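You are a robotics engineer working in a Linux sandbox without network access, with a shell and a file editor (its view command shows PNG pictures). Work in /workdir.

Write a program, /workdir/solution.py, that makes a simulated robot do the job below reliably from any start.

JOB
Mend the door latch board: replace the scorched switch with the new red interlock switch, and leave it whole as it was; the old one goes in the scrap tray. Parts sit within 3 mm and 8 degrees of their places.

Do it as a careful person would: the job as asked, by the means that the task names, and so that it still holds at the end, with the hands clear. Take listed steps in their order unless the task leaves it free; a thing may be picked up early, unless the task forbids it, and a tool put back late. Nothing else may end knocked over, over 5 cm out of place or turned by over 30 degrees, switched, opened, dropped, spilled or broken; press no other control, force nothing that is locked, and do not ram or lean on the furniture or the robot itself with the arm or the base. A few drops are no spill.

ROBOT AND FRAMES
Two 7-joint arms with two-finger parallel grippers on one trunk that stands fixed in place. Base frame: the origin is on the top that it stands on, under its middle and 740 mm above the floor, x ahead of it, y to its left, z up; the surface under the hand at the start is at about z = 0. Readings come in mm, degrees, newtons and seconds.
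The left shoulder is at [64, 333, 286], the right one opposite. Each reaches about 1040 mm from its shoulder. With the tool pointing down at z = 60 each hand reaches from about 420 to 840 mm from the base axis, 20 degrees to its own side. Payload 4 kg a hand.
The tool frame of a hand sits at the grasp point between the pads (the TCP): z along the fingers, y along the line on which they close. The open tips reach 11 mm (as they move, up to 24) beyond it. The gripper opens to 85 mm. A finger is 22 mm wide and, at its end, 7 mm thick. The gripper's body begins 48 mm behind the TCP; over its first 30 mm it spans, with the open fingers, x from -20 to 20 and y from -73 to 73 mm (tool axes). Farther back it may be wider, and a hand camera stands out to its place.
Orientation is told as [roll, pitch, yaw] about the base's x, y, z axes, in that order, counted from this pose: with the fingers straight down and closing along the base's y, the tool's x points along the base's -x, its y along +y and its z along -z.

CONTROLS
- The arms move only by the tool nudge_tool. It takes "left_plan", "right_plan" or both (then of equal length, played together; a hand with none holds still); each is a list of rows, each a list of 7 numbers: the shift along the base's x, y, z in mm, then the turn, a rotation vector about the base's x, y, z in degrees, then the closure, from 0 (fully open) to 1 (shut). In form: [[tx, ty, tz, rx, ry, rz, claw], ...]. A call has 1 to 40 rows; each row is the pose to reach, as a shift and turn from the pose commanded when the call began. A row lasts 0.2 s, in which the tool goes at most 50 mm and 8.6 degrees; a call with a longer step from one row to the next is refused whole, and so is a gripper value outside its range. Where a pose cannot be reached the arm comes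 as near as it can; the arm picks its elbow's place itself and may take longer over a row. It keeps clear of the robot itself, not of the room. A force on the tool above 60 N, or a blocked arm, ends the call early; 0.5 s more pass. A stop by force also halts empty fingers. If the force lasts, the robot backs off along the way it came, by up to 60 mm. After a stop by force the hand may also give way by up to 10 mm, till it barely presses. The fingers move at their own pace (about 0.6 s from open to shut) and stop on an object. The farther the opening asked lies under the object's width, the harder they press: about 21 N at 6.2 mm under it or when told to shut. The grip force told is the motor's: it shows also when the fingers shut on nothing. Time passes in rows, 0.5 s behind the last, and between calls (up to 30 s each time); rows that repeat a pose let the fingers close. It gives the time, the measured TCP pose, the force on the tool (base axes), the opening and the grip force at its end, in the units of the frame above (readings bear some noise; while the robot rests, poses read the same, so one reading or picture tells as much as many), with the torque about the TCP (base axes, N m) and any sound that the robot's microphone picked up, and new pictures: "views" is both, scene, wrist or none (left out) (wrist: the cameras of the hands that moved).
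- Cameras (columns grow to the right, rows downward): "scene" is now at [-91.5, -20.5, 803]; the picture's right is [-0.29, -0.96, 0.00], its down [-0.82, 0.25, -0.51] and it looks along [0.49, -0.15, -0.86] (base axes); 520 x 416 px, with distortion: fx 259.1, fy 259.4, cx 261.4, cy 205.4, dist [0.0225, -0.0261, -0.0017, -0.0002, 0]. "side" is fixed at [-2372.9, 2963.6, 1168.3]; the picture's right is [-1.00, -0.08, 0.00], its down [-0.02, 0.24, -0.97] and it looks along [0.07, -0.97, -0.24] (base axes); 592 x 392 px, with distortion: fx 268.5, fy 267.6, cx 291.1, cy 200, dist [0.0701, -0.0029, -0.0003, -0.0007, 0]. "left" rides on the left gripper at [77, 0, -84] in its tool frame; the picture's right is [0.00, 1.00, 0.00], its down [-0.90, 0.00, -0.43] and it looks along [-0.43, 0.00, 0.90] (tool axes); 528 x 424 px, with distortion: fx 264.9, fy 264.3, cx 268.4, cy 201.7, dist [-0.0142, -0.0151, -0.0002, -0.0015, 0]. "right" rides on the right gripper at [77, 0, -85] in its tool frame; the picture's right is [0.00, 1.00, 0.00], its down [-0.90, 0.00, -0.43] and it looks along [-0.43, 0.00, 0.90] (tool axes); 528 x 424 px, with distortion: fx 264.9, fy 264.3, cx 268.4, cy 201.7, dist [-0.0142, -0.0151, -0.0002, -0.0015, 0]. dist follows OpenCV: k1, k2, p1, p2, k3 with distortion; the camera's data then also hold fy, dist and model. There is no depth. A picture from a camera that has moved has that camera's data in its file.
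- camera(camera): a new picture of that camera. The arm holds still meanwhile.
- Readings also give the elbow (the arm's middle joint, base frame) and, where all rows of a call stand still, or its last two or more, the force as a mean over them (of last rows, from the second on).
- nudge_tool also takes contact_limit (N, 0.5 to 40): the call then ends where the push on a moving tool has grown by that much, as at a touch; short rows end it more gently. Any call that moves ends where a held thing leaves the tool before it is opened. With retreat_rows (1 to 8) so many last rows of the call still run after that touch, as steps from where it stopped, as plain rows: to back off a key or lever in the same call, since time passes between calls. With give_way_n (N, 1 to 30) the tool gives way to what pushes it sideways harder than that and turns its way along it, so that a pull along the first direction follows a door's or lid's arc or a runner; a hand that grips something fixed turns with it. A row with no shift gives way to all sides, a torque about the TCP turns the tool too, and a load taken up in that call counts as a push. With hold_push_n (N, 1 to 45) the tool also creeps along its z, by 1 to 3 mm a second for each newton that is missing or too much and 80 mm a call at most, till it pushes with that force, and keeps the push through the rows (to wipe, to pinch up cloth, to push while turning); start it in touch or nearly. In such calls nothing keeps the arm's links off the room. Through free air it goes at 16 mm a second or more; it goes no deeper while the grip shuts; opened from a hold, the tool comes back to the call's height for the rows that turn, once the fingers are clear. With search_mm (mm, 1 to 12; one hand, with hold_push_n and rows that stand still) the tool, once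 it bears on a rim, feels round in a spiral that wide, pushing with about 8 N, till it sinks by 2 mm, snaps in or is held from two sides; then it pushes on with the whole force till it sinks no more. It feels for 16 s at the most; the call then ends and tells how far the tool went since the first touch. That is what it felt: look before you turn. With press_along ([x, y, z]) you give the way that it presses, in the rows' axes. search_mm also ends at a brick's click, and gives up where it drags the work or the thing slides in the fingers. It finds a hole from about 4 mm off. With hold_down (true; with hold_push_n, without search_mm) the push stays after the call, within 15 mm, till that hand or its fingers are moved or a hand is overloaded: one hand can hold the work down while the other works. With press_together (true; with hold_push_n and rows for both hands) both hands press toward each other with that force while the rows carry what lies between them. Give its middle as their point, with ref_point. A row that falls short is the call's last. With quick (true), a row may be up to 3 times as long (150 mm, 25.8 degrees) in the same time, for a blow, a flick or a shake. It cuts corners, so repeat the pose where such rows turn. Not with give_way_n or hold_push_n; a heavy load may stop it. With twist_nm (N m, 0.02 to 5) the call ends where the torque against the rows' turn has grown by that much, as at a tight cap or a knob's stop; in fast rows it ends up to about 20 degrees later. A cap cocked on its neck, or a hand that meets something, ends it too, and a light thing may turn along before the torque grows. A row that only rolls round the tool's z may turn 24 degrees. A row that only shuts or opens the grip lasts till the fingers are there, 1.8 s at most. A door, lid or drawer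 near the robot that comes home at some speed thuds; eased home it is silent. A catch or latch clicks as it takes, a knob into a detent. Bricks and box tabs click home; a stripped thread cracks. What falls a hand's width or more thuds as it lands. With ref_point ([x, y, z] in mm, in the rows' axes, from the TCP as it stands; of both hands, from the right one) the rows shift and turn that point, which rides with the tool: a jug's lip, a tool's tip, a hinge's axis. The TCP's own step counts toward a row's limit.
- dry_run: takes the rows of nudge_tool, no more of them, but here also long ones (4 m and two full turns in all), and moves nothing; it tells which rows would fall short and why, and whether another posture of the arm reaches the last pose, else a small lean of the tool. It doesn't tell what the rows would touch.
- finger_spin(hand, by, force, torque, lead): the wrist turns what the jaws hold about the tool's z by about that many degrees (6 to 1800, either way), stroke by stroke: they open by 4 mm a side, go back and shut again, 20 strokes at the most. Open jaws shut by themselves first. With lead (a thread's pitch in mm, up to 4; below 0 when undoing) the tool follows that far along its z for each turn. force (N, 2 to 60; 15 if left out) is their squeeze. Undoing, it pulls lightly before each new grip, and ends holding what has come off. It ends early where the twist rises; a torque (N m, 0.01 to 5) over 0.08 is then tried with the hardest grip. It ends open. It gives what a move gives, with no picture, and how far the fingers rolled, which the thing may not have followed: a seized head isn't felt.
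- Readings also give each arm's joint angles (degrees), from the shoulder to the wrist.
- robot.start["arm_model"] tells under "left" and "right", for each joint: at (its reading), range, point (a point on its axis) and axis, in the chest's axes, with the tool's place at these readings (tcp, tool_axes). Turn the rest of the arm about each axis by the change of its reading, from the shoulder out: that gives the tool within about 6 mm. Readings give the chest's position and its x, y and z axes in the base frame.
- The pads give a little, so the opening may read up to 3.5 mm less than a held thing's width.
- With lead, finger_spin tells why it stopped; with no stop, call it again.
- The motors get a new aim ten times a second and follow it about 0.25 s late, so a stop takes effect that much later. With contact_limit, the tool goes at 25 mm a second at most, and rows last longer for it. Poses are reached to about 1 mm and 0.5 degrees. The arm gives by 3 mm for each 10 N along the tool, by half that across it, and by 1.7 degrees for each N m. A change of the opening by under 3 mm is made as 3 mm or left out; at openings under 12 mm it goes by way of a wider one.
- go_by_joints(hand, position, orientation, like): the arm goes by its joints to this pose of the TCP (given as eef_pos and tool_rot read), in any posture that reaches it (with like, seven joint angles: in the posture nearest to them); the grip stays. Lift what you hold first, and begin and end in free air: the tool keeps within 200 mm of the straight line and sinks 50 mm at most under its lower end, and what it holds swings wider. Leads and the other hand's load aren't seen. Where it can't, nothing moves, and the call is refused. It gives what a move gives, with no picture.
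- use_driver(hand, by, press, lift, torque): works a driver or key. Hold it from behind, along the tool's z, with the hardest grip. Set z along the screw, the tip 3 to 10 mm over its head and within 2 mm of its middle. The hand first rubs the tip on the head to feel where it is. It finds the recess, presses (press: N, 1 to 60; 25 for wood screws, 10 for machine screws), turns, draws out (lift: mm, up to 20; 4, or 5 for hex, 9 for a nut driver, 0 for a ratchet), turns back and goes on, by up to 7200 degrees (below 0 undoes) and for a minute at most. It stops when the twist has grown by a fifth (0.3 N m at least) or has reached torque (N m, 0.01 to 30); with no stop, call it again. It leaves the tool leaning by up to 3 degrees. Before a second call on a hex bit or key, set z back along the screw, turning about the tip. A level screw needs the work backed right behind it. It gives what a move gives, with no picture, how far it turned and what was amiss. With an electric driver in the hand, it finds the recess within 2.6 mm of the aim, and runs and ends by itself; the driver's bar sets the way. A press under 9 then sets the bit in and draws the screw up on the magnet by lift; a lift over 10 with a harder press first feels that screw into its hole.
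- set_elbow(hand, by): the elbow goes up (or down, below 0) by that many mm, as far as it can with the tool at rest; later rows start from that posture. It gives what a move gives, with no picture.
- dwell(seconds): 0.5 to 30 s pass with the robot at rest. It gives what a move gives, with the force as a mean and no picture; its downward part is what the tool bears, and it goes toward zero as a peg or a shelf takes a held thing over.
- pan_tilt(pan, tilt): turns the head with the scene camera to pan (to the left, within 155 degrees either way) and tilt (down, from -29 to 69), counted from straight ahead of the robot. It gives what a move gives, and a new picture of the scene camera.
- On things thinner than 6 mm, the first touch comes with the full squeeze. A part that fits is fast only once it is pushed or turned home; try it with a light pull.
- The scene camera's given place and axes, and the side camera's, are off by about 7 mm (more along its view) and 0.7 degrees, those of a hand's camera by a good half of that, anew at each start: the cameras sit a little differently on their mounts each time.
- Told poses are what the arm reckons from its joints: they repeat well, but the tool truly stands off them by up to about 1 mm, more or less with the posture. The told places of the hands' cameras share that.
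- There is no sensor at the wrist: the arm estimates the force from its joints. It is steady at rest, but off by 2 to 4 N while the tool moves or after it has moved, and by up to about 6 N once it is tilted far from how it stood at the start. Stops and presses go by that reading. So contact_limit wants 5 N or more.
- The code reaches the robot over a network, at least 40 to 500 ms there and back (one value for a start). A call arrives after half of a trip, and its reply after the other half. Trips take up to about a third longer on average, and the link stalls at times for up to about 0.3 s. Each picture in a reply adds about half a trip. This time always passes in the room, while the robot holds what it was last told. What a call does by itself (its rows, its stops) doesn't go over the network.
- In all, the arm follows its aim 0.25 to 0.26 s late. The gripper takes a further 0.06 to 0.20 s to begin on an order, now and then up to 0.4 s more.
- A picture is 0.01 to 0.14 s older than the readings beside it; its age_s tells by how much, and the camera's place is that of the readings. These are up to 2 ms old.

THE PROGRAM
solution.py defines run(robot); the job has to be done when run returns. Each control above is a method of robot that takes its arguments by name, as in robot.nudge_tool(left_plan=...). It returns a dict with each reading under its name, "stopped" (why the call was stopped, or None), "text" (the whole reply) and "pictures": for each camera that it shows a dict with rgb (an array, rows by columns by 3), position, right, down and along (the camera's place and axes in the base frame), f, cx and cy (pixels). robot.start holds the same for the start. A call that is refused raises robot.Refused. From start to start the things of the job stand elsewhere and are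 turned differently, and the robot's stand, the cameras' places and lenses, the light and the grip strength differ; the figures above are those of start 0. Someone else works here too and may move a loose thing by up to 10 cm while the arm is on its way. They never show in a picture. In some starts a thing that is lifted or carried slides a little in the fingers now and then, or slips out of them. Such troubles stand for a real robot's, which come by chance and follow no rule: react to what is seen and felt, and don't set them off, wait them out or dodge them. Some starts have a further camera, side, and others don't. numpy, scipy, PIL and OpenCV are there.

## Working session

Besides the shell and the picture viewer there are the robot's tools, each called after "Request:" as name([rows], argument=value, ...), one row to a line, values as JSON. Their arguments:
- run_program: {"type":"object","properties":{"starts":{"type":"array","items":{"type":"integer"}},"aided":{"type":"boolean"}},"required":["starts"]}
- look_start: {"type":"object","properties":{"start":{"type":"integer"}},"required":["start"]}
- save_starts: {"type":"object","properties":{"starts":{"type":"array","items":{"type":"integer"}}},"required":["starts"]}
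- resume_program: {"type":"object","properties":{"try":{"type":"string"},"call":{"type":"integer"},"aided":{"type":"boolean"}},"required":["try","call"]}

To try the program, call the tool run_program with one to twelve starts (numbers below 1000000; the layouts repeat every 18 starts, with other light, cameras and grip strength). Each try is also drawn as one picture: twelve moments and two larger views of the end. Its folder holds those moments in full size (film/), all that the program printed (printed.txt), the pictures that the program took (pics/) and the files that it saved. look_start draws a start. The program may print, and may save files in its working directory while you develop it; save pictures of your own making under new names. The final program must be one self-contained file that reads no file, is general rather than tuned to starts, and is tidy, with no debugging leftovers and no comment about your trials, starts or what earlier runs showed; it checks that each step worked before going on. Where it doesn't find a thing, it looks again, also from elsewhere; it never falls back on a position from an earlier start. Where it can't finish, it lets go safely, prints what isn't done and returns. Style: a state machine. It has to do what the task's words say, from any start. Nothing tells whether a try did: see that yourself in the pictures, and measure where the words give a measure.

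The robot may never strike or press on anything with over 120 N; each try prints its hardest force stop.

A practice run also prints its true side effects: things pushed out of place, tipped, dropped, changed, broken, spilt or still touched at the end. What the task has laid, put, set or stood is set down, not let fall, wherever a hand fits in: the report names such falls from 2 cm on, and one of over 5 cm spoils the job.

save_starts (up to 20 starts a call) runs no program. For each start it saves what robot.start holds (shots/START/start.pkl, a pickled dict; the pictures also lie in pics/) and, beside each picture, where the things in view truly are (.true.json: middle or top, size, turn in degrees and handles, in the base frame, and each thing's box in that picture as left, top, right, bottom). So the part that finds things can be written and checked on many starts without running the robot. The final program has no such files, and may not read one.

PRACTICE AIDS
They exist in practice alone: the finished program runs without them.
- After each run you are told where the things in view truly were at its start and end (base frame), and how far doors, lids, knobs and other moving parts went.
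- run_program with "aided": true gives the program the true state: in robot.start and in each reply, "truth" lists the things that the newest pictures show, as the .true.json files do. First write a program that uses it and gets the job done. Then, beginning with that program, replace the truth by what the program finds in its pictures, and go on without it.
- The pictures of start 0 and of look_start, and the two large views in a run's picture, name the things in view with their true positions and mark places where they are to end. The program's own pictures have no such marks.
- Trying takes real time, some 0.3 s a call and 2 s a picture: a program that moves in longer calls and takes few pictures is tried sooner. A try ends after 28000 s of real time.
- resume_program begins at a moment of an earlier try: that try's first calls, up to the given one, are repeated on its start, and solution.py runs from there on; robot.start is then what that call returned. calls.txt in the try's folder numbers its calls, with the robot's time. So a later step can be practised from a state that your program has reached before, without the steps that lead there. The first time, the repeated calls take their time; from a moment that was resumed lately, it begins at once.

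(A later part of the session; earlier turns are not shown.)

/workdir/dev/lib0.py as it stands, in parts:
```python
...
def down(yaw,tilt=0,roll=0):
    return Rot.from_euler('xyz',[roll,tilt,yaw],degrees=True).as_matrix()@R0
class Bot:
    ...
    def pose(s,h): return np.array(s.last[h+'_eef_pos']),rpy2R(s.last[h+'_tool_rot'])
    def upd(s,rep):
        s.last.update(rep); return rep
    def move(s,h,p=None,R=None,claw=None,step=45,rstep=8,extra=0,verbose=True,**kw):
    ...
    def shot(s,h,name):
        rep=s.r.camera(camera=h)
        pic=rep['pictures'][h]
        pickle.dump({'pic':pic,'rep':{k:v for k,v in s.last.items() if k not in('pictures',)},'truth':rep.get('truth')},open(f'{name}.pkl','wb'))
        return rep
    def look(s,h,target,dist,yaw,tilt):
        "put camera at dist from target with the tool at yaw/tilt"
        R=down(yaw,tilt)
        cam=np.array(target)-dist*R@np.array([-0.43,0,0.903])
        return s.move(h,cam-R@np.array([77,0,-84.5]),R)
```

```bash
cd /workdir && ls -R runs/002_start0 | head -70; cat runs/002_start0/calls.txt; head -c 2500 runs/002_start0/printed.txt | tail -c 1500
```

```text
runs/002_start0:
a0.pkl
a1.pkl
b0.pkl
b1.pkl
b2.pkl
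b3.pkl
b4.pkl
calls.txt
film
film.png
pics
printed.txt
s0.pkl
s1.pkl
s2.pkl
solution.py

runs/002_start0/film:
00_0s.png
01_0s.png
02_5s.png
03_5s.png
04_12s.png
05_12s.png
06_17s.png
07_17s.png
08_23s.png
09_23s.png
10_26s.png
11_26s.png

runs/002_start0/pics:
000_left.json
000_left.png
000_right.json
000_right.png
000_scene.json
000_scene.png
000_side.json
000_side.png
003_right.json
003_right.png
006_right.json
006_right.png
009_right.json
009_right.png
011_right.json
011_right.png
013_right.json
013_right.png
017_right.json
017_right.png
020_right.json
020_right.png
023_right.json
023_right.png
026_right.json
026_right.png
028_right.json
028_right.png
1 1.5 s nudge_tool
2 3.5 s nudge_tool
3 3.6 s camera
4 5.3 s nudge_tool
5 5.3 s camera
6 6.8 s nudge_tool
7 7.7 s nudge_tool
8 7.8 s camera
9 8.6 s nudge_tool
10 8.7 s camera
11 10.1 s nudge_tool
12 10.2 s camera
13 11.7 s nudge_tool
14 14.8 s nudge_tool
15 14.8 s camera
16 17.1 s nudge_tool
17 17.1 s camera
18 19.0 s nudge_tool
19 21.1 s nudge_tool
20 21.2 s camera
21 22.9 s nudge_tool
22 22.9 s camera
23 25.9 s nudge_tool
24 26.0 s camera
 {'name': 'scorched switch', 'centre': [380.0, -214.0, 24.0], 'size': [19.0, 36.0, 10.0], 'yaw': -24.0, 'tilt': 0, 'foot_top_z': [19.0, 29.0]}, {'name': 'scrap', 'top': [511.0, -387.0, 4.0], 'size': [114.0, 84.0], 'yaw': -45.0}, {'name': 'leaflet', 'centre': [551.0, -71.0, 133.0], 'size': [420.0, 193.0, 265.0], 'yaw': -40.0, 'tilt': 0, 'foot_top_z': [0.0, 265.0]}, {'name': 'scrap tray', 'centre': [511.0, -387.0, 12.0], 'size': [120.0, 90.0, 24.0], 'yaw': -45.0, 'tilt': 0, 'foot_top_z': [0.0, 24.0]}]
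move right [ 330. -330.  330.] -> [329.7, -329.6, 330.3] [0.0, 0.0, 0.1] F [0.4, 0.7, 0.6] M [0.02, 0.06, 0.09] op 85.3 0.1 None t 1.5
time: 1.5
left_eef_pos: [374.7, -36.4, 349.5]
left_tool_rot: [0.0, 0.0, 0.0]
left_contact_force: [-0.2, 0.1, 0.1]
left_moment: [0.0, -0.01, 0.03]
left_opening: 85.3
left_gripper_force: 0.1
left_joint angles: [51.9, 23.6, 4.4, 68.7, -1.8, 87.8, 132.3]
left_elbow: [167.9, 201.1, 670.9]
right_eef_pos: [329.7, -329.6, 330.3]
right_tool_rot: [0.0, 0.0, 0.1]
right_contact_force: [0.4, 0.7, 0.6]
right_moment: [0.02, 0.06, 0.09]
right_opening: 85.3
right_gripper_force: 0.1
right_joint angles: [87.1, 27.5, 122.8, 108.6, -22.8, 87.4, -139.9]
right_elbow: [84.8, -132.1, 657.0]
right joints allow a turn about the tool's z of: [60.0, -350.0]
chest position: [0.1, 0.1, 285.9]
chest axes: [[1.0, 0.0, 0.0], [0.0, 1.0, 0.0], [0.0, 0.0, 1.0]]
head pan, tilt: [-16.6, 59.4]
dict_keys(['stopped', 'text', 'time', 'left_eef_pos', 'left_tool_rot', 'left_contact_force', 'l
```

```bash
cd /workdir && cat > dev/show.py <<'E'
import sys,pickle,cv2,numpy as np
# show.py out scale cols file[:x0,y0,x1,y1] ...
out,sc,cols=sys.argv[1],float(sys.argv[2]),int(sys.argv[3])
ims=[]
for a in sys.argv[4:]:
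    f,*c=a.split(':')
    im=pickle.load(open(f,'rb'))['pic']['rgb'][:,:,::-1] if f.endswith('pkl') else cv2.imread(f)
    if c:
        x0,y0,x1,y1=map(int,c[0].split(',')); im=im[y0:y1,x0:x1]
    im=cv2.resize(np.ascontiguousarray(im),None,fx=sc,fy=sc,interpolation=cv2.INTER_CUBIC)
    cv2.putText(im,'/'.join(f.split('/')[-1:]),(3,14),0,0.45,(0,255,255),1)
    ims.append(im)
H=max(i.shape[0] for i in ims);W=max(i.shape[1] for i in ims)
ims=[cv2.copyMakeBorder(i,0,H-i.shape[0],0,W-i.shape[1],0) for i in ims]
while len(ims)%cols: ims.append(np.zeros_like(ims[0]))
cv2.imwrite('view/'+out+'.png',np.vstack([np.hstack(ims[i:i+cols]) for i in range(0,len(ims),cols)]))
E
R=runs/002_start0; python3 dev/show.py a 3 1 $R/a1.pkl; python3 dev/show.py b 1.6 2 $R/b1.pkl $R/b2.pkl $R/b3.pkl $R/b4.pkl;  python3 dev/show.py s 4 3 $R/s0.pkl:200,140,330,270 $R/s1.pkl:200,140,330,270 $R/s2.pkl:200,140,330,270
```

```text
(no output)
```

View /workdir/view/a.png

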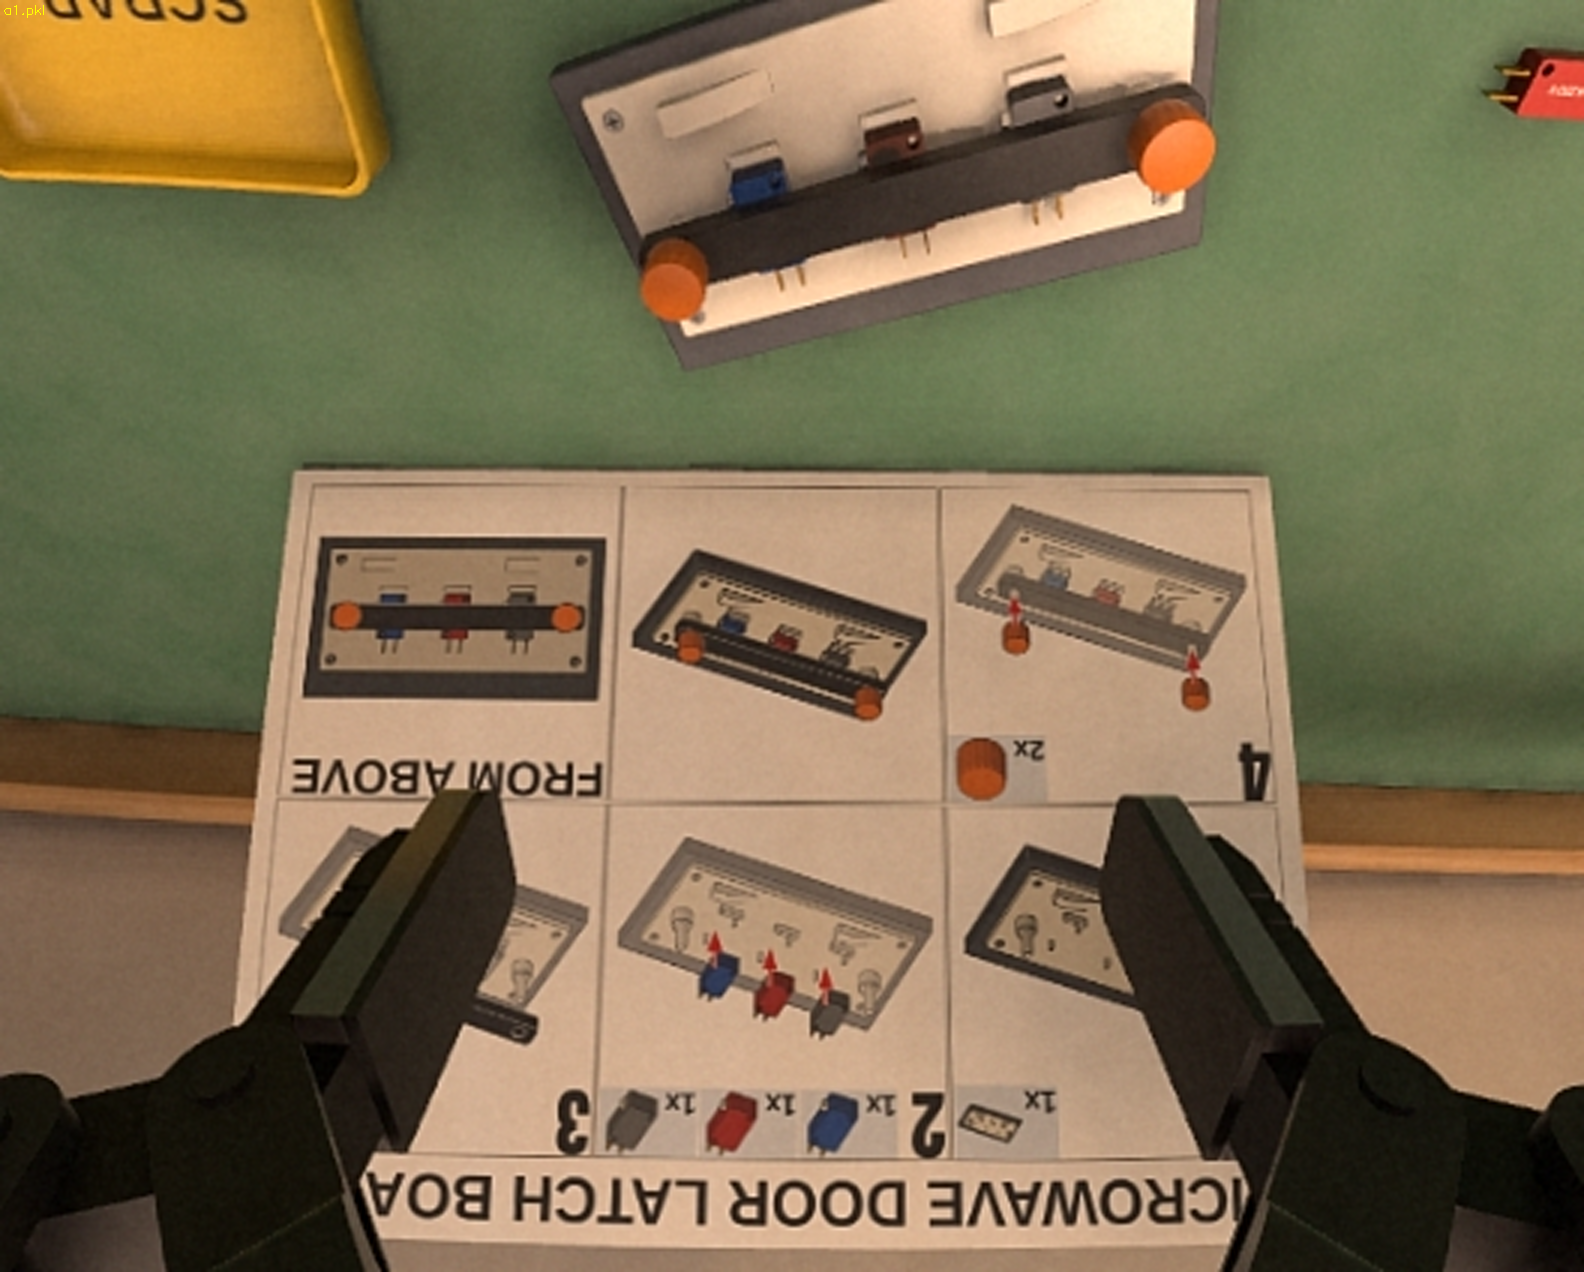

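View /workdir/view/b.png

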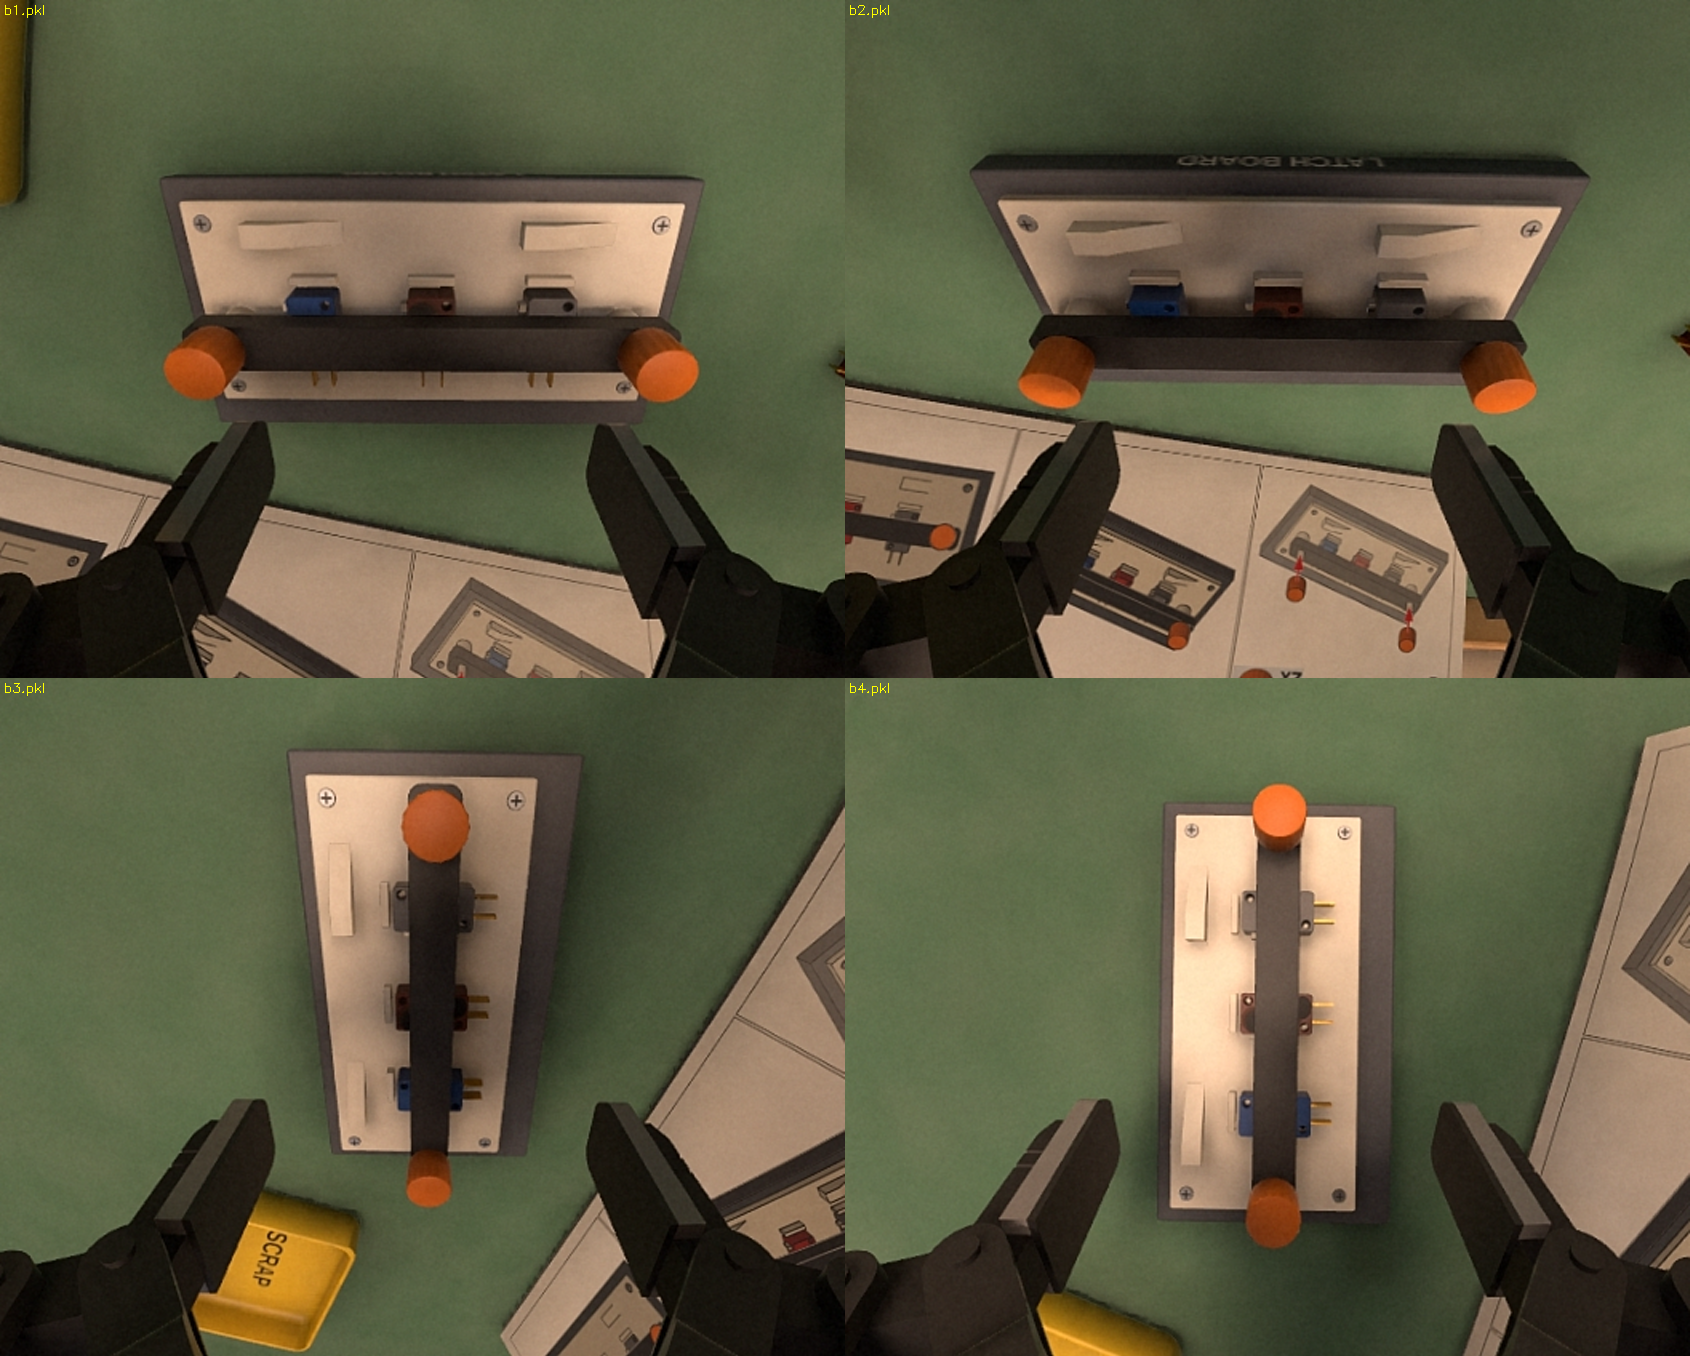

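View /workdir/view/s.png

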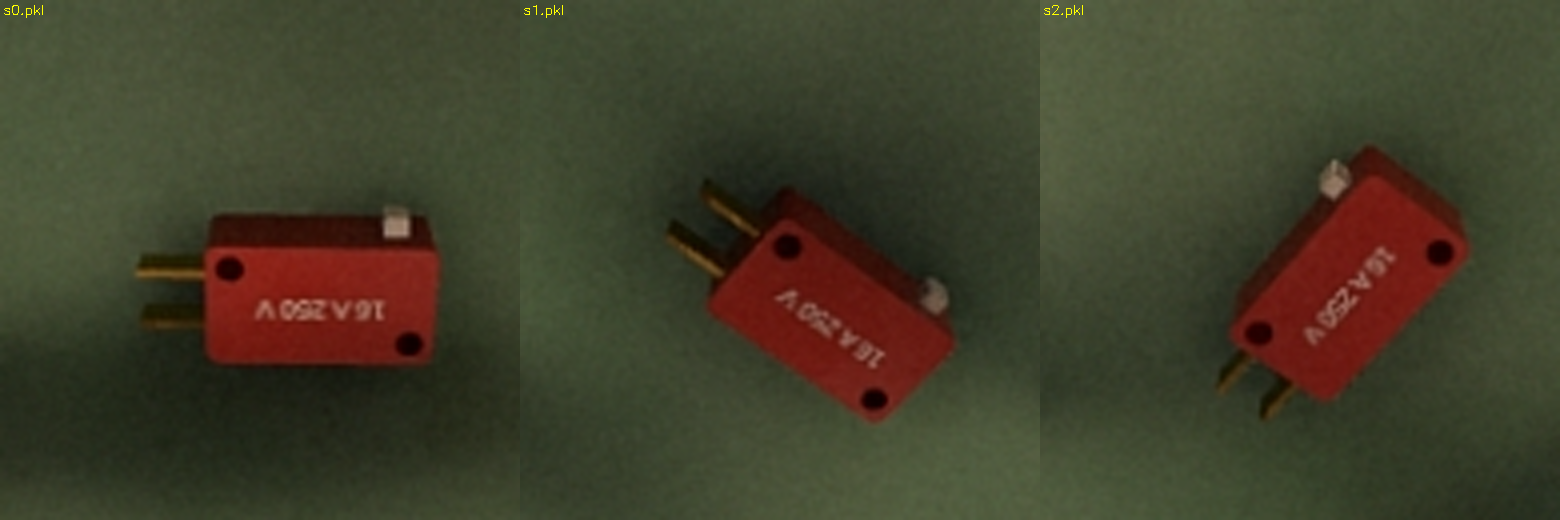

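```bash
cd /workdir && cat dev/lib0.py > solution.py; cat >> solution.py <<'E'
def tr(rep,names=None):
    for t in rep.get('truth') or []:
        if t['name'] not in('leaflet','scrap','scrap tray'): print('     ',t['name'],t.get('centre'),t['yaw'],t.get('tilt'))
def run(robot):
    b=Bot(robot)
    h='right'
    b.move(h,[330,-330,330],down(0))
    b.move(h,[315,-190,150],down(-24),claw=0.55)
    b.move(h,[315,-190,65],down(-24),extra=1)
    b.shot(h,'c0')
    r=b.move(h,claw=1,extra=3)
    b.shot(h,'c1')
    for i in range(8):
        r=b.upd(robot.nudge_tool(right_plan=[[0,0,1.5,0,0,0,1]]*3))
        print(i,r['right_eef_pos'],r['right_contact_force'],r['right_moment'],r['right_opening'],r['right_gripper_force'],[l for l in r['text'].split('\n') if 'sound' in l or 'hear' in l])
        if i in(3,7): tr(b.shot(h,f'c2_{i}'))
    print(r['text'])
E
```

```text
(no output)
```

Request:
run_program(starts=[0], aided=true)

```text
start 0: the program ran to its end; ended at 16 s after 16 calls; force stops 0; side effects: lb cap0 is still touched; picture: runs/003_start0/film.png
truly, at the start (base frame, mm): latch board middle [377.0, -217.0, 24.0], turned -24.0 degrees; grey monitor switch middle [344.0, -198.0, 24.0], turned -24.0 degrees; red interlock switch middle [213.0, -115.0, 5.0], turned -129.0 degrees; blue sensing switch middle [417.0, -230.0, 24.0], turned -24.0 degrees; keeper bar middle [377.0, -217.0, 34.0], turned -24.0 degrees; retainer cap middle [315.0, -190.0, 47.0], turned -24.0 degrees; retainer cap middle [439.0, -245.0, 47.0], turned -24.0 degrees; scorched switch middle [380.0, -214.0, 24.0], turned -24.0 degrees; scrap top [511.0, -387.0, 4.0], turned -45.0 degrees; leaflet middle [551.0, -71.0, 133.0], turned -40.0 degrees; scrap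 tray middle [511.0, -387.0, 12.0], turned -45.0 degrees
truly, at the end (base frame, mm): latch board middle [377.0, -217.0, 24.0], turned -24.0 degrees; grey monitor switch middle [344.0, -198.0, 24.0], turned -24.0 degrees; red interlock switch middle [213.0, -115.0, 5.0], turned -129.0 degrees; blue sensing switch middle [417.0, -230.0, 24.0], turned -24.0 degrees; keeper bar middle [377.0, -217.0, 34.0], turned -24.0 degrees; retainer cap middle [315.0, -190.0, 59.0], turned -24.0 degrees; retainer cap middle [439.0, -245.0, 47.0], turned -24.0 degrees; scorched switch middle [380.0, -214.0, 24.0], turned -24.0 degrees; scrap top [511.0, -387.0, 4.0], turned -45.0 degrees; leaflet middle [551.0, -71.0, 133.0], turned -40.0 degrees; scrap tray middle [511.0, -387.0, 12.0], turned -45.0 degrees
.1, -24.0] F [0.0, -0.2, 0.7] M [-0.03, 0.16, 0.02] op 38.3 0.0 None t 4.6
move right [ 315.  -190.5   65.4] -> [315.2, -189.8, 65.6] [0.3, 0.1, -23.9] F [0.6, 2.1, 0.9] M [0.0, 0.14, 0.02] op 18.0 20.6 None t 6.5
0 [315.2, -189.7, 65.6] [0.1, 0.5, -2.5] [-0.05, 0.1, 0.04] 18.0 20.3 []
1 [315.3, -189.9, 68.6] [-1.5, 0.2, 0.4] [-0.08, -0.03, -0.06] 18.0 21.1 ['heard: pop']
2 [315.6, -189.8, 69.5] [-1.5, 0.5, 0.2] [-0.17, -0.08, -0.08] 18.0 21.1 []
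3 [315.3, -190.0, 71.0] [-1.3, 0.0, 0.4] [-0.07, -0.1, -0.09] 18.0 20.8 []
      latch board [377.0, -217.0, 24.0] -24.0 0
      grey monitor switch [344.0, -198.0, 24.0] -24.0 0
      red interlock switch [213.0, -115.0, 5.0] -129.0 0
      blue sensing switch [417.0, -230.0, 24.0] -24.0 0
      keeper bar [377.0, -217.0, 34.0] -24.0 0
      retainer cap [315.0, -190.0, 53.0] -24.0 0
      retainer cap [439.0, -245.0, 47.0] -24.0 0
      scorched switch [380.0, -214.0, 24.0] -24.0 0
4 [315.5, -190.1, 73.0] [-1.6, -0.5, 0.1] [-0.01, -0.09, -0.1] 18.0 20.5 []
5 [315.4, -190.1, 73.9] [-1.5, -0.6, 0.3] [-0.02, 0.01, -0.14] 18.0 20.8 []
6 [315.4, -189.8, 75.9] [-0.7, -0.8, 0.4] [-0.03, 0.04, -0.1] 18.0 20.6 []
7 [315.4, -190.2, 76.7] [-1.0, -1.0, 0.4] [0.02, 0.02, -0.09] 18.0 20.5 []
      latch board [377.0, -217.0, 24.0] -24.0 0
      grey monitor switch [344.0, -198.0, 24.0] -24.0 0
      red interlock switch [213.0, -115.0, 5.0] -129.0 0
      blue sensing switch [417.0, -230.0, 24.0] -24.0 0
      keeper bar [377.0, -217.0, 34.0] -24.0 0
      retainer cap [315.0, -190.0, 59.0] -24.0 0
      retainer cap [439.0, -245.0, 47.0] -24.0 0
      scorched switch [380.0, -214.0, 24.0] -24.0 0
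time: 16.2
left_eef_pos: [374.8, -36.5, 349.5]
left_tool_rot: [0.0, 0.0, 0.0]
left_contact_force: [-0.3, 0.0, 0.2]
left_mean force: [-0.2, -0.08, 0.1]
left_moment: [0.0, -0.01, 0.03]
left_opening: 85.3
left_gripper_force: 0.1
left_joint angles: [51.9, 23.6, 4.4, 68.7, -1.8, 87.8, 132.3]
left_elbow: [168.9, 201.1, 671.1]
right_eef_pos: [315.4, -190.2, 76.7]
right_tool_rot: [0.2, 0.1, -24.0]
right_contact_force: [-1.0, -1.0, 0.4]
right_mean force: [-1.01, -0.95, 0.21]
right_moment: [0.02, 0.02, -0.09]
right_opening: 18.0
right_gripper_force: 20.5
right_joint angles: [82.4, 58.6, 92.4, 135.0, -65.4, 70.1, -155.0]
right_elbow: [119.8, 27.9, 499.0]
right joints allow a turn about the tool's z of: [20.0, -360.0]
chest position: [0.1, 0.1, 285.9]
chest axes: [[1.0, 0.0, 0.0], [0.0, 1.0, 0.0], [0.0, 0.0, 1.0]]
head pan, tilt: [-16.6, 59.4]
```

```bash
cd /workdir && cat dev/lib0.py > solution.py; cat >> solution.py <<'E'
def tr(rep,names=None):
    for t in rep.get('truth') or []:
        if t['name'] not in('leaflet','scrap','scrap tray'): print('     ',t['name'],t.get('centre'),t['yaw'],t.get('tilt'))
def run(robot):
    b=Bot(robot)
    h='right'
    def cl(w): return 1-w/85.3
    def pickplace(p,z,yaw,w,q,zq,yq,name):
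        b.move(h,[*p,125],down(yaw),claw=cl(w+12))
        b.move(h,[*p,z+8],down(yaw),extra=1)
        b.move(h,[*p,z],down(yaw),extra=1)
        b.shot(h,name+'_pre')
        b.move(h,claw=1,extra=3)
        b.shot(h,name+'_grip')
        r=b.move(h,b.pose(h)[0]+[0,0,25],step=4); print([l for l in r['text'].split('\n') if 'heard' in l])
        b.shot(h,name+'_up')
        b.move(h,[*p,125]); b.move(h,[*q,125],down(yq)); b.shot(h,name+'_air')
        b.move(h,[*q,zq+8])
        r=b.move(h,[*q,zq-3],contact_limit=5,step=1.5); print(r['text'].split('\n')[0:2])
        b.move(h,claw=cl(w+14),extra=2)
        b.move(h,[*q,60]); tr(b.shot(h,name+'_set'))
        b.move(h,[*q,125])
    b.move(h,[330,-330,330],down(0))
    pickplace([315,-190],66,-24,18,[380,-350],26,-24,'cap0')
    pickplace([439,-245],66,-24,18,[420,-380],26,-24,'cap1')
    pickplace([377,-217],55,-24,16,[400,-450],26,-24,'bar')
    B=np.array([377,-217,20.])
    b.look(h,B,150,66,0); b.shot(h,'d0')
    b.look(h,B,150,66,25); b.shot(h,'d1')
    pickplace([377.8,-215.2],45,66,16,[511,-387],29,66,'old')
    b.look(h,B,170,66,0); b.shot(h,'e0')
    b.look(h,B,145,66,0); b.shot(h,'e1')
    b.look(h,B,150,66,25); b.shot(h,'e2')
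    b.look(h,B,170,66,0)
    b.look(h,B,160,66,-25); b.shot(h,'e3')
    b.look(h,B,170,66,0)
    b.look(h,B,170,20,0); b.shot(h,'e4')
    b.look(h,B,170,-24,0); b.shot(h,'e5')
    b.look(h,B,170,-24,25); b.shot(h,'e6')
    b.look(h,B,170,-70,0); b.shot(h,'e7')
    b.look(h,B,170,-114,0); b.shot(h,'e8')
    b.look(h,B,170,-114,25); b.shot(h,'e9')
    b.move(h,[400,-420,125],down(-24))
    b.look(h,[400,-450,10],160,-24,25); b.shot(h,'f0')
    b.look(h,[400,-450,10],160,66,0); b.shot(h,'f1')
E
```

```text
(no output)
```

Request:
run_program(starts=[0], aided=true)

```text
start 0: the program ran to its end; ended at 99 s after 100 calls; force stops 0; side effects: none; picture: runs/004_start0/film.png
truly, at the start (base frame, mm): latch board middle [377.0, -217.0, 24.0], turned -24.0 degrees; grey monitor switch middle [344.0, -198.0, 24.0], turned -24.0 degrees; red interlock switch middle [213.0, -115.0, 5.0], turned -129.0 degrees; blue sensing switch middle [417.0, -230.0, 24.0], turned -24.0 degrees; keeper bar middle [377.0, -217.0, 34.0], turned -24.0 degrees; retainer cap middle [315.0, -190.0, 47.0], turned -24.0 degrees; retainer cap middle [439.0, -245.0, 47.0], turned -24.0 degrees; scorched switch middle [380.0, -214.0, 24.0], turned -24.0 degrees; scrap top [511.0, -387.0, 4.0], turned -45.0 degrees; leaflet middle [551.0, -71.0, 133.0], turned -40.0 degrees; scrap tray middle [511.0, -387.0, 12.0], turned -45.0 degrees
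truly, at the end (base frame, mm): latch board middle [377.0, -217.0, 24.0], turned -24.0 degrees; grey monitor switch middle [344.0, -198.0, 24.0], turned -24.0 degrees; red interlock switch middle [213.0, -115.0, 5.0], turned -129.0 degrees; blue sensing switch middle [417.0, -230.0, 24.0], turned -24.0 degrees; keeper bar middle [401.0, -450.0, 5.0], turned -24.0 degrees; retainer cap middle [380.0, -350.0, 8.0], turned -24.0 degrees; retainer cap middle [421.0, -381.0, 8.0], turned -24.0 degrees; scorched switch middle [513.0, -387.0, 9.0], turned -24.0 degrees; scrap top [511.0, -387.0, 4.0], turned -45.0 degrees; scrap tray middle [511.0, -387.0, 12.0], turned -45.0 degrees; leaflet middle [551.0, -71.0, 133.0], turned -40.0 degrees
g switch [417.0, -230.0, 24.0] -24.0 0
      keeper bar [401.0, -450.0, 5.0] -24.0 0
      retainer cap [380.0, -350.0, 8.0] -24.0 0
      retainer cap [421.0, -381.0, 8.0] -24.0 0
      scorched switch [513.0, -387.0, 9.0] -24.0 0
move right [ 511. -387.  125.] -> [511.0, -387.5, 125.3] [0.0, 0.0, 66.0] F [1.8, 0.2, -0.7] M [-0.05, 0.37, 0.1] op 30.4 0.0 None t 73.8
move right [ 378.6 -213.4   89. ] -> [378.4, -213.1, 89.4] [0.0, 0.1, 66.0] F [1.0, -0.7, 0.4] M [0.06, 0.14, 0.13] op 30.4 0.1 None t 75.5
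move right [ 383.  -203.6   66.4] -> [383.9, -203.8, 65.4] [0.0, 0.2, 66.0] F [-0.1, -0.4, 1.3] M [-0.09, -0.06, 0.02] op 30.4 0.1 None t 76.4
move right [ 390.4 -187.    60.9] -> [385.0, -200.7, 65.1] [0.2, 5.0, 66.0] F [0.2, -1.2, 1.0] M [0.1, 0.01, 0.01] op 30.4 0.1 None t 77.5
move right [ 378.6 -213.4   89. ] -> [378.3, -213.7, 89.1] [-0.1, 0.0, 66.1] F [0.5, -0.2, -0.3] M [0.0, 0.21, -0.06] op 30.4 0.2 None t 78.4
move right [ 369.7 -233.4   77.8] -> [370.3, -233.1, 77.9] [-0.3, -24.8, 66.1] F [0.3, 0.7, 0.2] M [-0.25, 0.15, 0.1] op 30.4 0.1 None t 80.2
move right [ 378.6 -213.4   89. ] -> [377.8, -212.8, 88.8] [0.2, -0.3, 65.8] F [0.2, 0.0, 0.0] M [0.1, 0.01, 0.07] op 30.4 0.3 None t 82.1
move right [ 380.7 -215.7   89. ] -> [380.9, -216.4, 89.1] [0.0, -0.1, 19.9] F [0.9, -0.8, 1.2] M [0.09, 0.12, 0.08] op 30.4 0.0 None t 83.9
move right [ 380.6 -218.6   89. ] -> [380.6, -218.1, 89.1] [-0.2, 0.0, -23.9] F [0.8, 0.6, -0.1] M [-0.09, 0.08, 0.11] op 30.4 0.0 None t 85.8
move right [ 406.9 -230.3   80.9] -> [407.3, -230.6, 81.6] [0.2, 25.1, -23.9] F [0.2, -1.2, -1.3] M [0.07, 0.11, 0.04] op 30.4 0.0 None t 87.9
move right [ 378.3 -220.7   89. ] -> [402.0, -229.0, 82.1] [-1.4, 21.2, -32.3] F [0.8, -0.2, -0.4] M [0.0, 0.05, 0.01] op 30.4 0.1 None t 89.0
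move right [ 375.4 -220.6   89. ] -> [402.2, -229.0, 82.0] [-1.4, 21.3, -32.3] F [0.8, -0.5, -0.5] M [0.04, 0.05, -0.01] op 30.4 0.1 None t 89.9
move right [ 363.7 -246.9   80.9] -> [402.1, -229.0, 82.0] [-1.4, 21.3, -32.3] F [0.6, -0.5, -0.5] M [0.05, 0.03, -0.03] op 30.4 0.2 None t 90.8
move right [ 400. -420.  125.] -> [400.0, -419.1, 125.4] [0.1, -0.3, -24.0] F [0.4, 0.9, -0.5] M [-0.05, 0.14, 0.03] op 30.4 0.1 None t 93.2
move right [ 429.9 -463.3   60.9] -> [431.1, -463.6, 60.2] [0.2, 25.1, -23.6] F [1.2, 0.6, 0.1] M [-0.12, 0.07, 0.12] op 30.4 0.1 None t 94.6
move right [ 403.3 -442.5   70. ] -> [402.2, -443.2, 70.0] [-0.2, 0.0, 65.5] F [0.8, -0.3, -0.2] M [0.08, 0.15, 0.03] op 30.4 0.2 None t 98.5
```

```bash
cd /workdir && R=runs/004_start0; grep -v "^  " $R/printed.txt | head -62 | cut -c1-190; python3 dev/show.py a 3.5 1 $R/e1.pkl:90,90,450,310 $R/e3.pkl:90,90,450,310; python3 dev/show.py b 1.5 3 $R/cap0_up.pkl:100,60,440,400 $R/cap0_set.pkl:100,60,440,400 $R/bar_pre.pkl:100,20,440,360 $R/bar_up.pkl:100,20,440,360 $R/bar_air.pkl:100,20,440,360 $R/f0.pkl:100,20,440,360  $R/old_pre.pkl:100,60,440,400 $R/old_up.pkl:100,60,440,400 $R/old_set.pkl:100,60,440,400
```

```text
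move right [ 330. -330.  330.] -> [330.1, -329.9, 330.2] [0.0, 0.0, 0.1] F [0.2, 0.5, 0.4] M [0.03, 0.06, 0.1] op 85.3 0.0 None t 1.5
move right [ 315. -190.  125.] -> [314.1, -190.1, 124.9] [-0.1, -0.2, -24.0] F [0.2, -1.1, 0.2] M [0.11, 0.03, 0.17] op 30.4 0.1 None t 3.4
move right [ 315. -190.   74.] -> [315.4, -190.4, 74.1] [-0.1, 0.3, -24.1] F [0.0, -0.2, 0.8] M [-0.13, 0.12, 0.13] op 30.4 0.1 None t 4.7
move right [ 315. -190.   66.] -> [314.8, -190.0, 66.0] [-0.1, -0.1, -24.0] F [0.1, -0.2, 1.2] M [0.1, 0.04, 0.2] op 30.4 0.0 None t 5.7
move right [ 314.8 -190.    66. ] -> [315.2, -189.6, 66.1] [0.1, -0.1, -24.0] F [1.1, 1.9, 1.0] M [0.17, -0.03, 0.14] op 18.0 21.3 None t 7.6
move right [ 315.2 -189.6   91.1] -> [315.2, -189.6, 90.5] [0.1, -0.1, -24.0] F [-0.4, -0.2, 0.1] M [-0.08, 0.02, -0.12] op 18.0 20.7 None t 9.7
['heard: pop']
move right [ 315. -190.  125.] -> [314.9, -189.9, 125.1] [0.1, 0.0, -24.0] F [1.0, 0.1, 0.2] M [-0.02, 0.23, 0.0] op 18.0 21.1 None t 10.6
move right [ 380. -350.  125.] -> [380.2, -350.8, 125.1] [0.2, 0.0, -24.0] F [-0.2, -0.3, 0.4] M [-0.05, 0.07, 0.08] op 18.0 20.7 None t 12.0
move right [ 380. -350.   34.] -> [379.7, -349.4, 33.8] [0.1, -0.1, -24.0] F [0.3, -0.2, 0.1] M [-0.03, 0.19, 0.09] op 18.0 20.5 None t 13.3
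move right [ 380. -350.   23.] -> [380.2, -349.4, 26.3] [0.1, -0.1, -24.0] F [0.4, -0.7, 0.8] M [0.03, 0.13, 0.09] op 18.0 20.8 stopped in row 8 (right hand): the force on the tool changed b
['time: 15.6', 'left_eef_pos: [374.8, -36.5, 349.5]']
move right [ 380.2 -349.4   26.3] -> [380.2, -349.4, 26.2] [0.1, -0.1, -24.0] F [0.6, -0.5, 0.2] M [0.0, 0.15, 0.09] op 32.5 0.1 None t 17.0
move right [ 380. -350.   60.] -> [379.4, -350.4, 60.3] [0.2, -0.1, -24.0] F [0.0, -1.2, 0.1] M [0.15, 0.01, 0.07] op 32.5 0.1 None t 17.8
move right [ 380. -350.  125.] -> [380.2, -349.9, 124.6] [0.2, -0.2, -24.0] F [1.0, -1.1, 0.2] M [0.13, 0.22, 0.0] op 32.5 0.0 None t 19.0
move right [ 439. -245.  125.] -> [440.1, -243.7, 125.1] [-0.2, -0.1, -24.0] F [1.3, 0.2, -0.3] M [-0.05, 0.12, 0.06] op 29.3 0.1 None t 20.2
move right [ 439. -245.   74.] -> [438.3, -246.3, 74.4] [0.2, 0.2, -23.9] F [-0.4, 0.2, -0.5] M [-0.02, -0.1, 0.18] op 29.3 0.0 None t 21.4
move right [ 439. -245.   66.] -> [438.7, -245.2, 65.6] [0.1, 0.2, -24.0] F [0.3, 0.4, 0.1] M [-0.04, 0.03, 0.19] op 29.3 0.1 None t 22.4
move right [ 438.7 -245.2   65.6] -> [438.9, -245.0, 65.9] [-0.1, 0.1, -24.0] F [0.5, 0.4, 0.6] M [-0.12, 0.04, 0.15] op 18.0 20.7 None t 24.4
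move right [ 438.9 -245.    90.9] -> [439.0, -244.6, 91.0] [-0.2, 0.1, -24.0] F [1.6, 0.2, -0.1] M [-0.03, 0.26, 0.03] op 18.0 20.6 None t 26.5
['heard: pop']
move right [ 439. -245.  125.] -> [438.8, -245.7, 125.1] [-0.2, 0.1, -24.0] F [0.8, -0.2, 0.4] M [0.04, 0.17, -0.04] op 18.0 20.9 None t 27.4
move right [ 420. -380.  125.] -> [420.1, -379.8, 124.8] [0.1, 0.1, -24.0] F [0.7, 0.7, 0.0] M [-0.16, 0.11, -0.05] op 18.0 21.0 None t 28.7
move right [ 420. -380.   34.] -> [419.9, -379.8, 33.2] [0.0, 0.0, -24.1] F [1.5, 0.0, 0.2] M [0.05, 0.18, 0.14] op 18.0 20.5 None t 30.0
move right [ 420. -380.   23.] -> [420.2, -380.6, 26.1] [-0.1, 0.1, -24.0] F [1.7, -0.7, 0.5] M [0.07, 0.14, 0.06] op 18.0 21.4 stopped in row 7 (right hand): the force on the tool changed b
['time: 32.3', 'left_eef_pos: [374.8, -36.6, 349.5]']
move right [ 420.2 -380.6   26.1] -> [420.2, -380.6, 26.0] [-0.1, 0.1, -24.0] F [1.6, -0.4, -0.2] M [0.03, 0.14, 0.06] op 32.5 0.0 None t 33.6
move right [ 420. -380.   60.] -> [420.3, -379.2, 60.4] [0.0, -0.1, -24.0] F [0.1, -0.4, 0.2] M [-0.01, 0.03, -0.06] op 31.9 0.0 None t 34.4
move right [ 420. -380.  125.] -> [419.8, -380.3, 124.8] [0.0, -0.2, -24.0] F [0.8, -0.1, -0.6] M [0.15, 0.11, 0.02] op 31.9 0.0 None t 35.7
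move right [ 377. -217.  125.] -> [376.5, -217.1, 125.1] [-0.2, 0.1, -24.1] F [0.6, 0.1, 0.0] M [-0.01, 0.04, 0.15] op 28.1 0.0 None t 37.2
move right [ 377. -217.   63.] -> [376.9, -216.7, 62.4] [0.2, 0.0, -24.1] F [0.2, 0.1, 0.0] M [-0.05, 0.13, 0.1] op 28.1 0.1 None t 38.4
move right [ 377. -217.   55.] -> [377.3, -217.9, 55.1] [0.2, 0.0, -24.1] F [-0.3, -0.2, 0.3] M [-0.01, 0.07, 0.15] op 28.1 0.1 None t 39.4
move right [ 377.3 -217.9   55.1] -> [377.4, -217.1, 55.6] [0.2, 0.0, -24.1] F [-0.3, -0.7, -0.3] M [0.04, 0.05, 0.19] op 15.9 20.4 None t 41.1
move right [ 377.4 -217.1   80.6] -> [377.4, -217.4, 80.4] [0.2, 0.0, -24.1] F [0.7, -0.1, -1.4] M [0.03, 0.08, -0.08] op 15.9 20.8 None t 43.2
[]
move right [ 377. -217.  125.] -> [376.9, -216.6, 124.9] [0.2, -0.1, -24.1] F [1.5, 1.8, -1.1] M [-0.29, 0.35, -0.08] op 15.9 20.0 None t 44.1
move right [ 400. -450.  125.] -> [399.9, -451.1, 124.4] [0.1, 0.1, -24.0] F [-0.7, 0.5, 1.5] M [-0.05, 0.07, 0.12] op 15.9 20.6 None t 45.9
move right [ 400. -450.   34.] -> [399.7, -449.1, 34.0] [0.0, 0.1, -24.0] F [0.0, 1.4, -0.1] M [-0.17, 0.04, 0.23] op 15.9 20.3 None t 47.2
move right [ 400. -450.   23.] -> [400.8, -449.4, 26.1] [0.0, 0.0, -24.0] F [1.2, 0.5, 0.9] M [-0.14, 0.01, 0.21] op 15.9 21.0 stopped in row 8 (right hand): the force on the tool changed by
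['time: 49.5', 'left_eef_pos: [374.8, -36.6, 349.5]']
move right [ 400.8 -449.4   26.1] -> [400.8, -449.4, 26.0] [0.0, 0.0, -24.0] F [1.3, 0.0, 0.4] M [-0.1, 0.05, 0.18] op 30.4 0.0 None t 51.1
move right [ 400. -450.   60.] -> [399.2, -449.7, 60.7] [0.1, -0.1, -24.0] F [1.0, 0.4, 1.1] M [-0.12, 0.12, -0.04] op 30.4 0.1 None t 51.9
move right [ 400. -450.  125.] -> [400.3, -451.0, 124.9] [0.0, -0.1, -24.0] F [0.6, -1.5, -0.6] M [0.29, 0.01, 0.0] op 30.4 0.0 None t 53.0
move right [ 382.1 -205.6   71. ] -> [382.3, -204.7, 69.8] [0.0, 0.2, 66.4] F [1.0, -0.4, 0.5] M [0.09, 0.09, 0.01] op 30.4 0.0 None t 56.0
move right [ 390.4 -187.    60.9] -> [384.2, -201.5, 68.6] [-0.3, 5.7, 66.2] F [0.4, -0.6, -0.2] M [0.03, 0.06, 0.07] op 30.4 0.1 None t 57.1
move right [ 377.8 -215.2  125. ] -> [377.3, -215.6, 125.8] [-0.2, -0.1, 65.9] F [0.9, 0.7, 0.2] M [-0.04, 0.23, 0.0] op 27.3 0.0 None t 58.2
move right [ 377.8 -215.2   53. ] -> [378.0, -215.3, 52.4] [0.3, 0.1, 65.9] F [0.7, 0.3, -0.5] M [-0.1, 0.14, 0.14] op 27.3 0.1 None t 59.4
move right [ 377.8 -215.2   45. ] -> [378.3, -215.1, 45.2] [-0.2, 0.0, 66.0] F [1.0, 0.6, 0.0] M [-0.09, 0.13, 0.07] op 27.3 0.1 None t 60.4
move right [ 378.3 -215.1   45.2] -> [378.1, -214.8, 45.4] [-0.1, 0.0, 66.0] F [0.8, 1.4, 0.5] M [-0.03, 0.27, 0.11] op 15.9 21.0 None t 62.1
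move right [ 378.1 -214.8   70.4] -> [378.5, -214.6, 70.3] [-0.2, 0.0, 66.0] F [1.1, 0.5, 0.0] M [-0.14, 0.18, -0.02] op 15.9 20.5 None t 64.2
[]
move right [ 377.8 -215.2  125. ] -> [376.9, -215.9, 125.3] [-0.2, 0.0, 66.0] F [0.4, 0.1, 0.4] M [0.12, 0.12, 0.01] op 15.9 20.7 None t 65.3
move right [ 511. -387.  125.] -> [511.4, -386.6, 124.3] [0.2, 0.0, 66.1] F [0.1, -0.4, -0.4] M [-0.14, 0.03, 0.07] op 15.9 20.3 None t 66.9
move right [ 511. -387.   37.] -> [511.8, -387.3, 37.0] [0.0, 0.0, 66.0] F [0.1, 0.0, 2.1] M [-0.06, 0.14, 0.01] op 15.9 20.9 None t 68.0
move right [ 511. -387.   26.] -> [510.9, -387.0, 30.5] [0.0, 0.0, 66.0] F [-0.3, -0.8, 2.3] M [0.05, 0.0, 0.08] op 15.9 21.0 stopped in row 8 (right hand): the force on the tool changed by 
['time: 70.2', 'left_eef_pos: [374.8, -36.5, 349.5]']
move right [ 510.9 -387.    30.5] -> [510.9, -387.0, 30.5] [0.0, 0.0, 66.0] F [-0.1, -1.2, 1.7] M [0.12, 0.01, 0.09] op 30.4 0.1 None t 71.8
move right [ 511. -387.   60.] -> [510.4, -386.3, 59.5] [-0.1, 0.0, 66.1] F [0.0, -0.8, 1.1] M [0.1, -0.01, 0.06] op 30.4 0.0 None t 72.5
move right [ 511. -387.  125.] -> [511.0, -387.5, 125.3] [0.0, 0.0, 66.0] F [1.8, 0.2, -0.7] M [-0.05, 0.37, 0.1] op 30.4 0.0 None t 73.8
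move right [ 378.6 -213.4   89. ] -> [378.4, -213.1, 89.4] [0.0, 0.1, 66.0] F [1.0, -0.7, 0.4] M [0.06, 0.14, 0.13] op 30.4 0.1 None t 75.5
move right [ 383.  -203.6   66.4] -> [383.9, -203.8, 65.4] [0.0, 0.2, 66.0] F [-0.1, -0.4, 1.3] M [-0.09, -0.06, 0.02] op 30.4 0.1 None t 76.4
move right [ 390.4 -187.    60.9] -> [385.0, -200.7, 65.1] [0.2, 5.0, 66.0] F [0.2, -1.2, 1.0] M [0.1, 0.01, 0.01] op 30.4 0.1 None t 77.5
```

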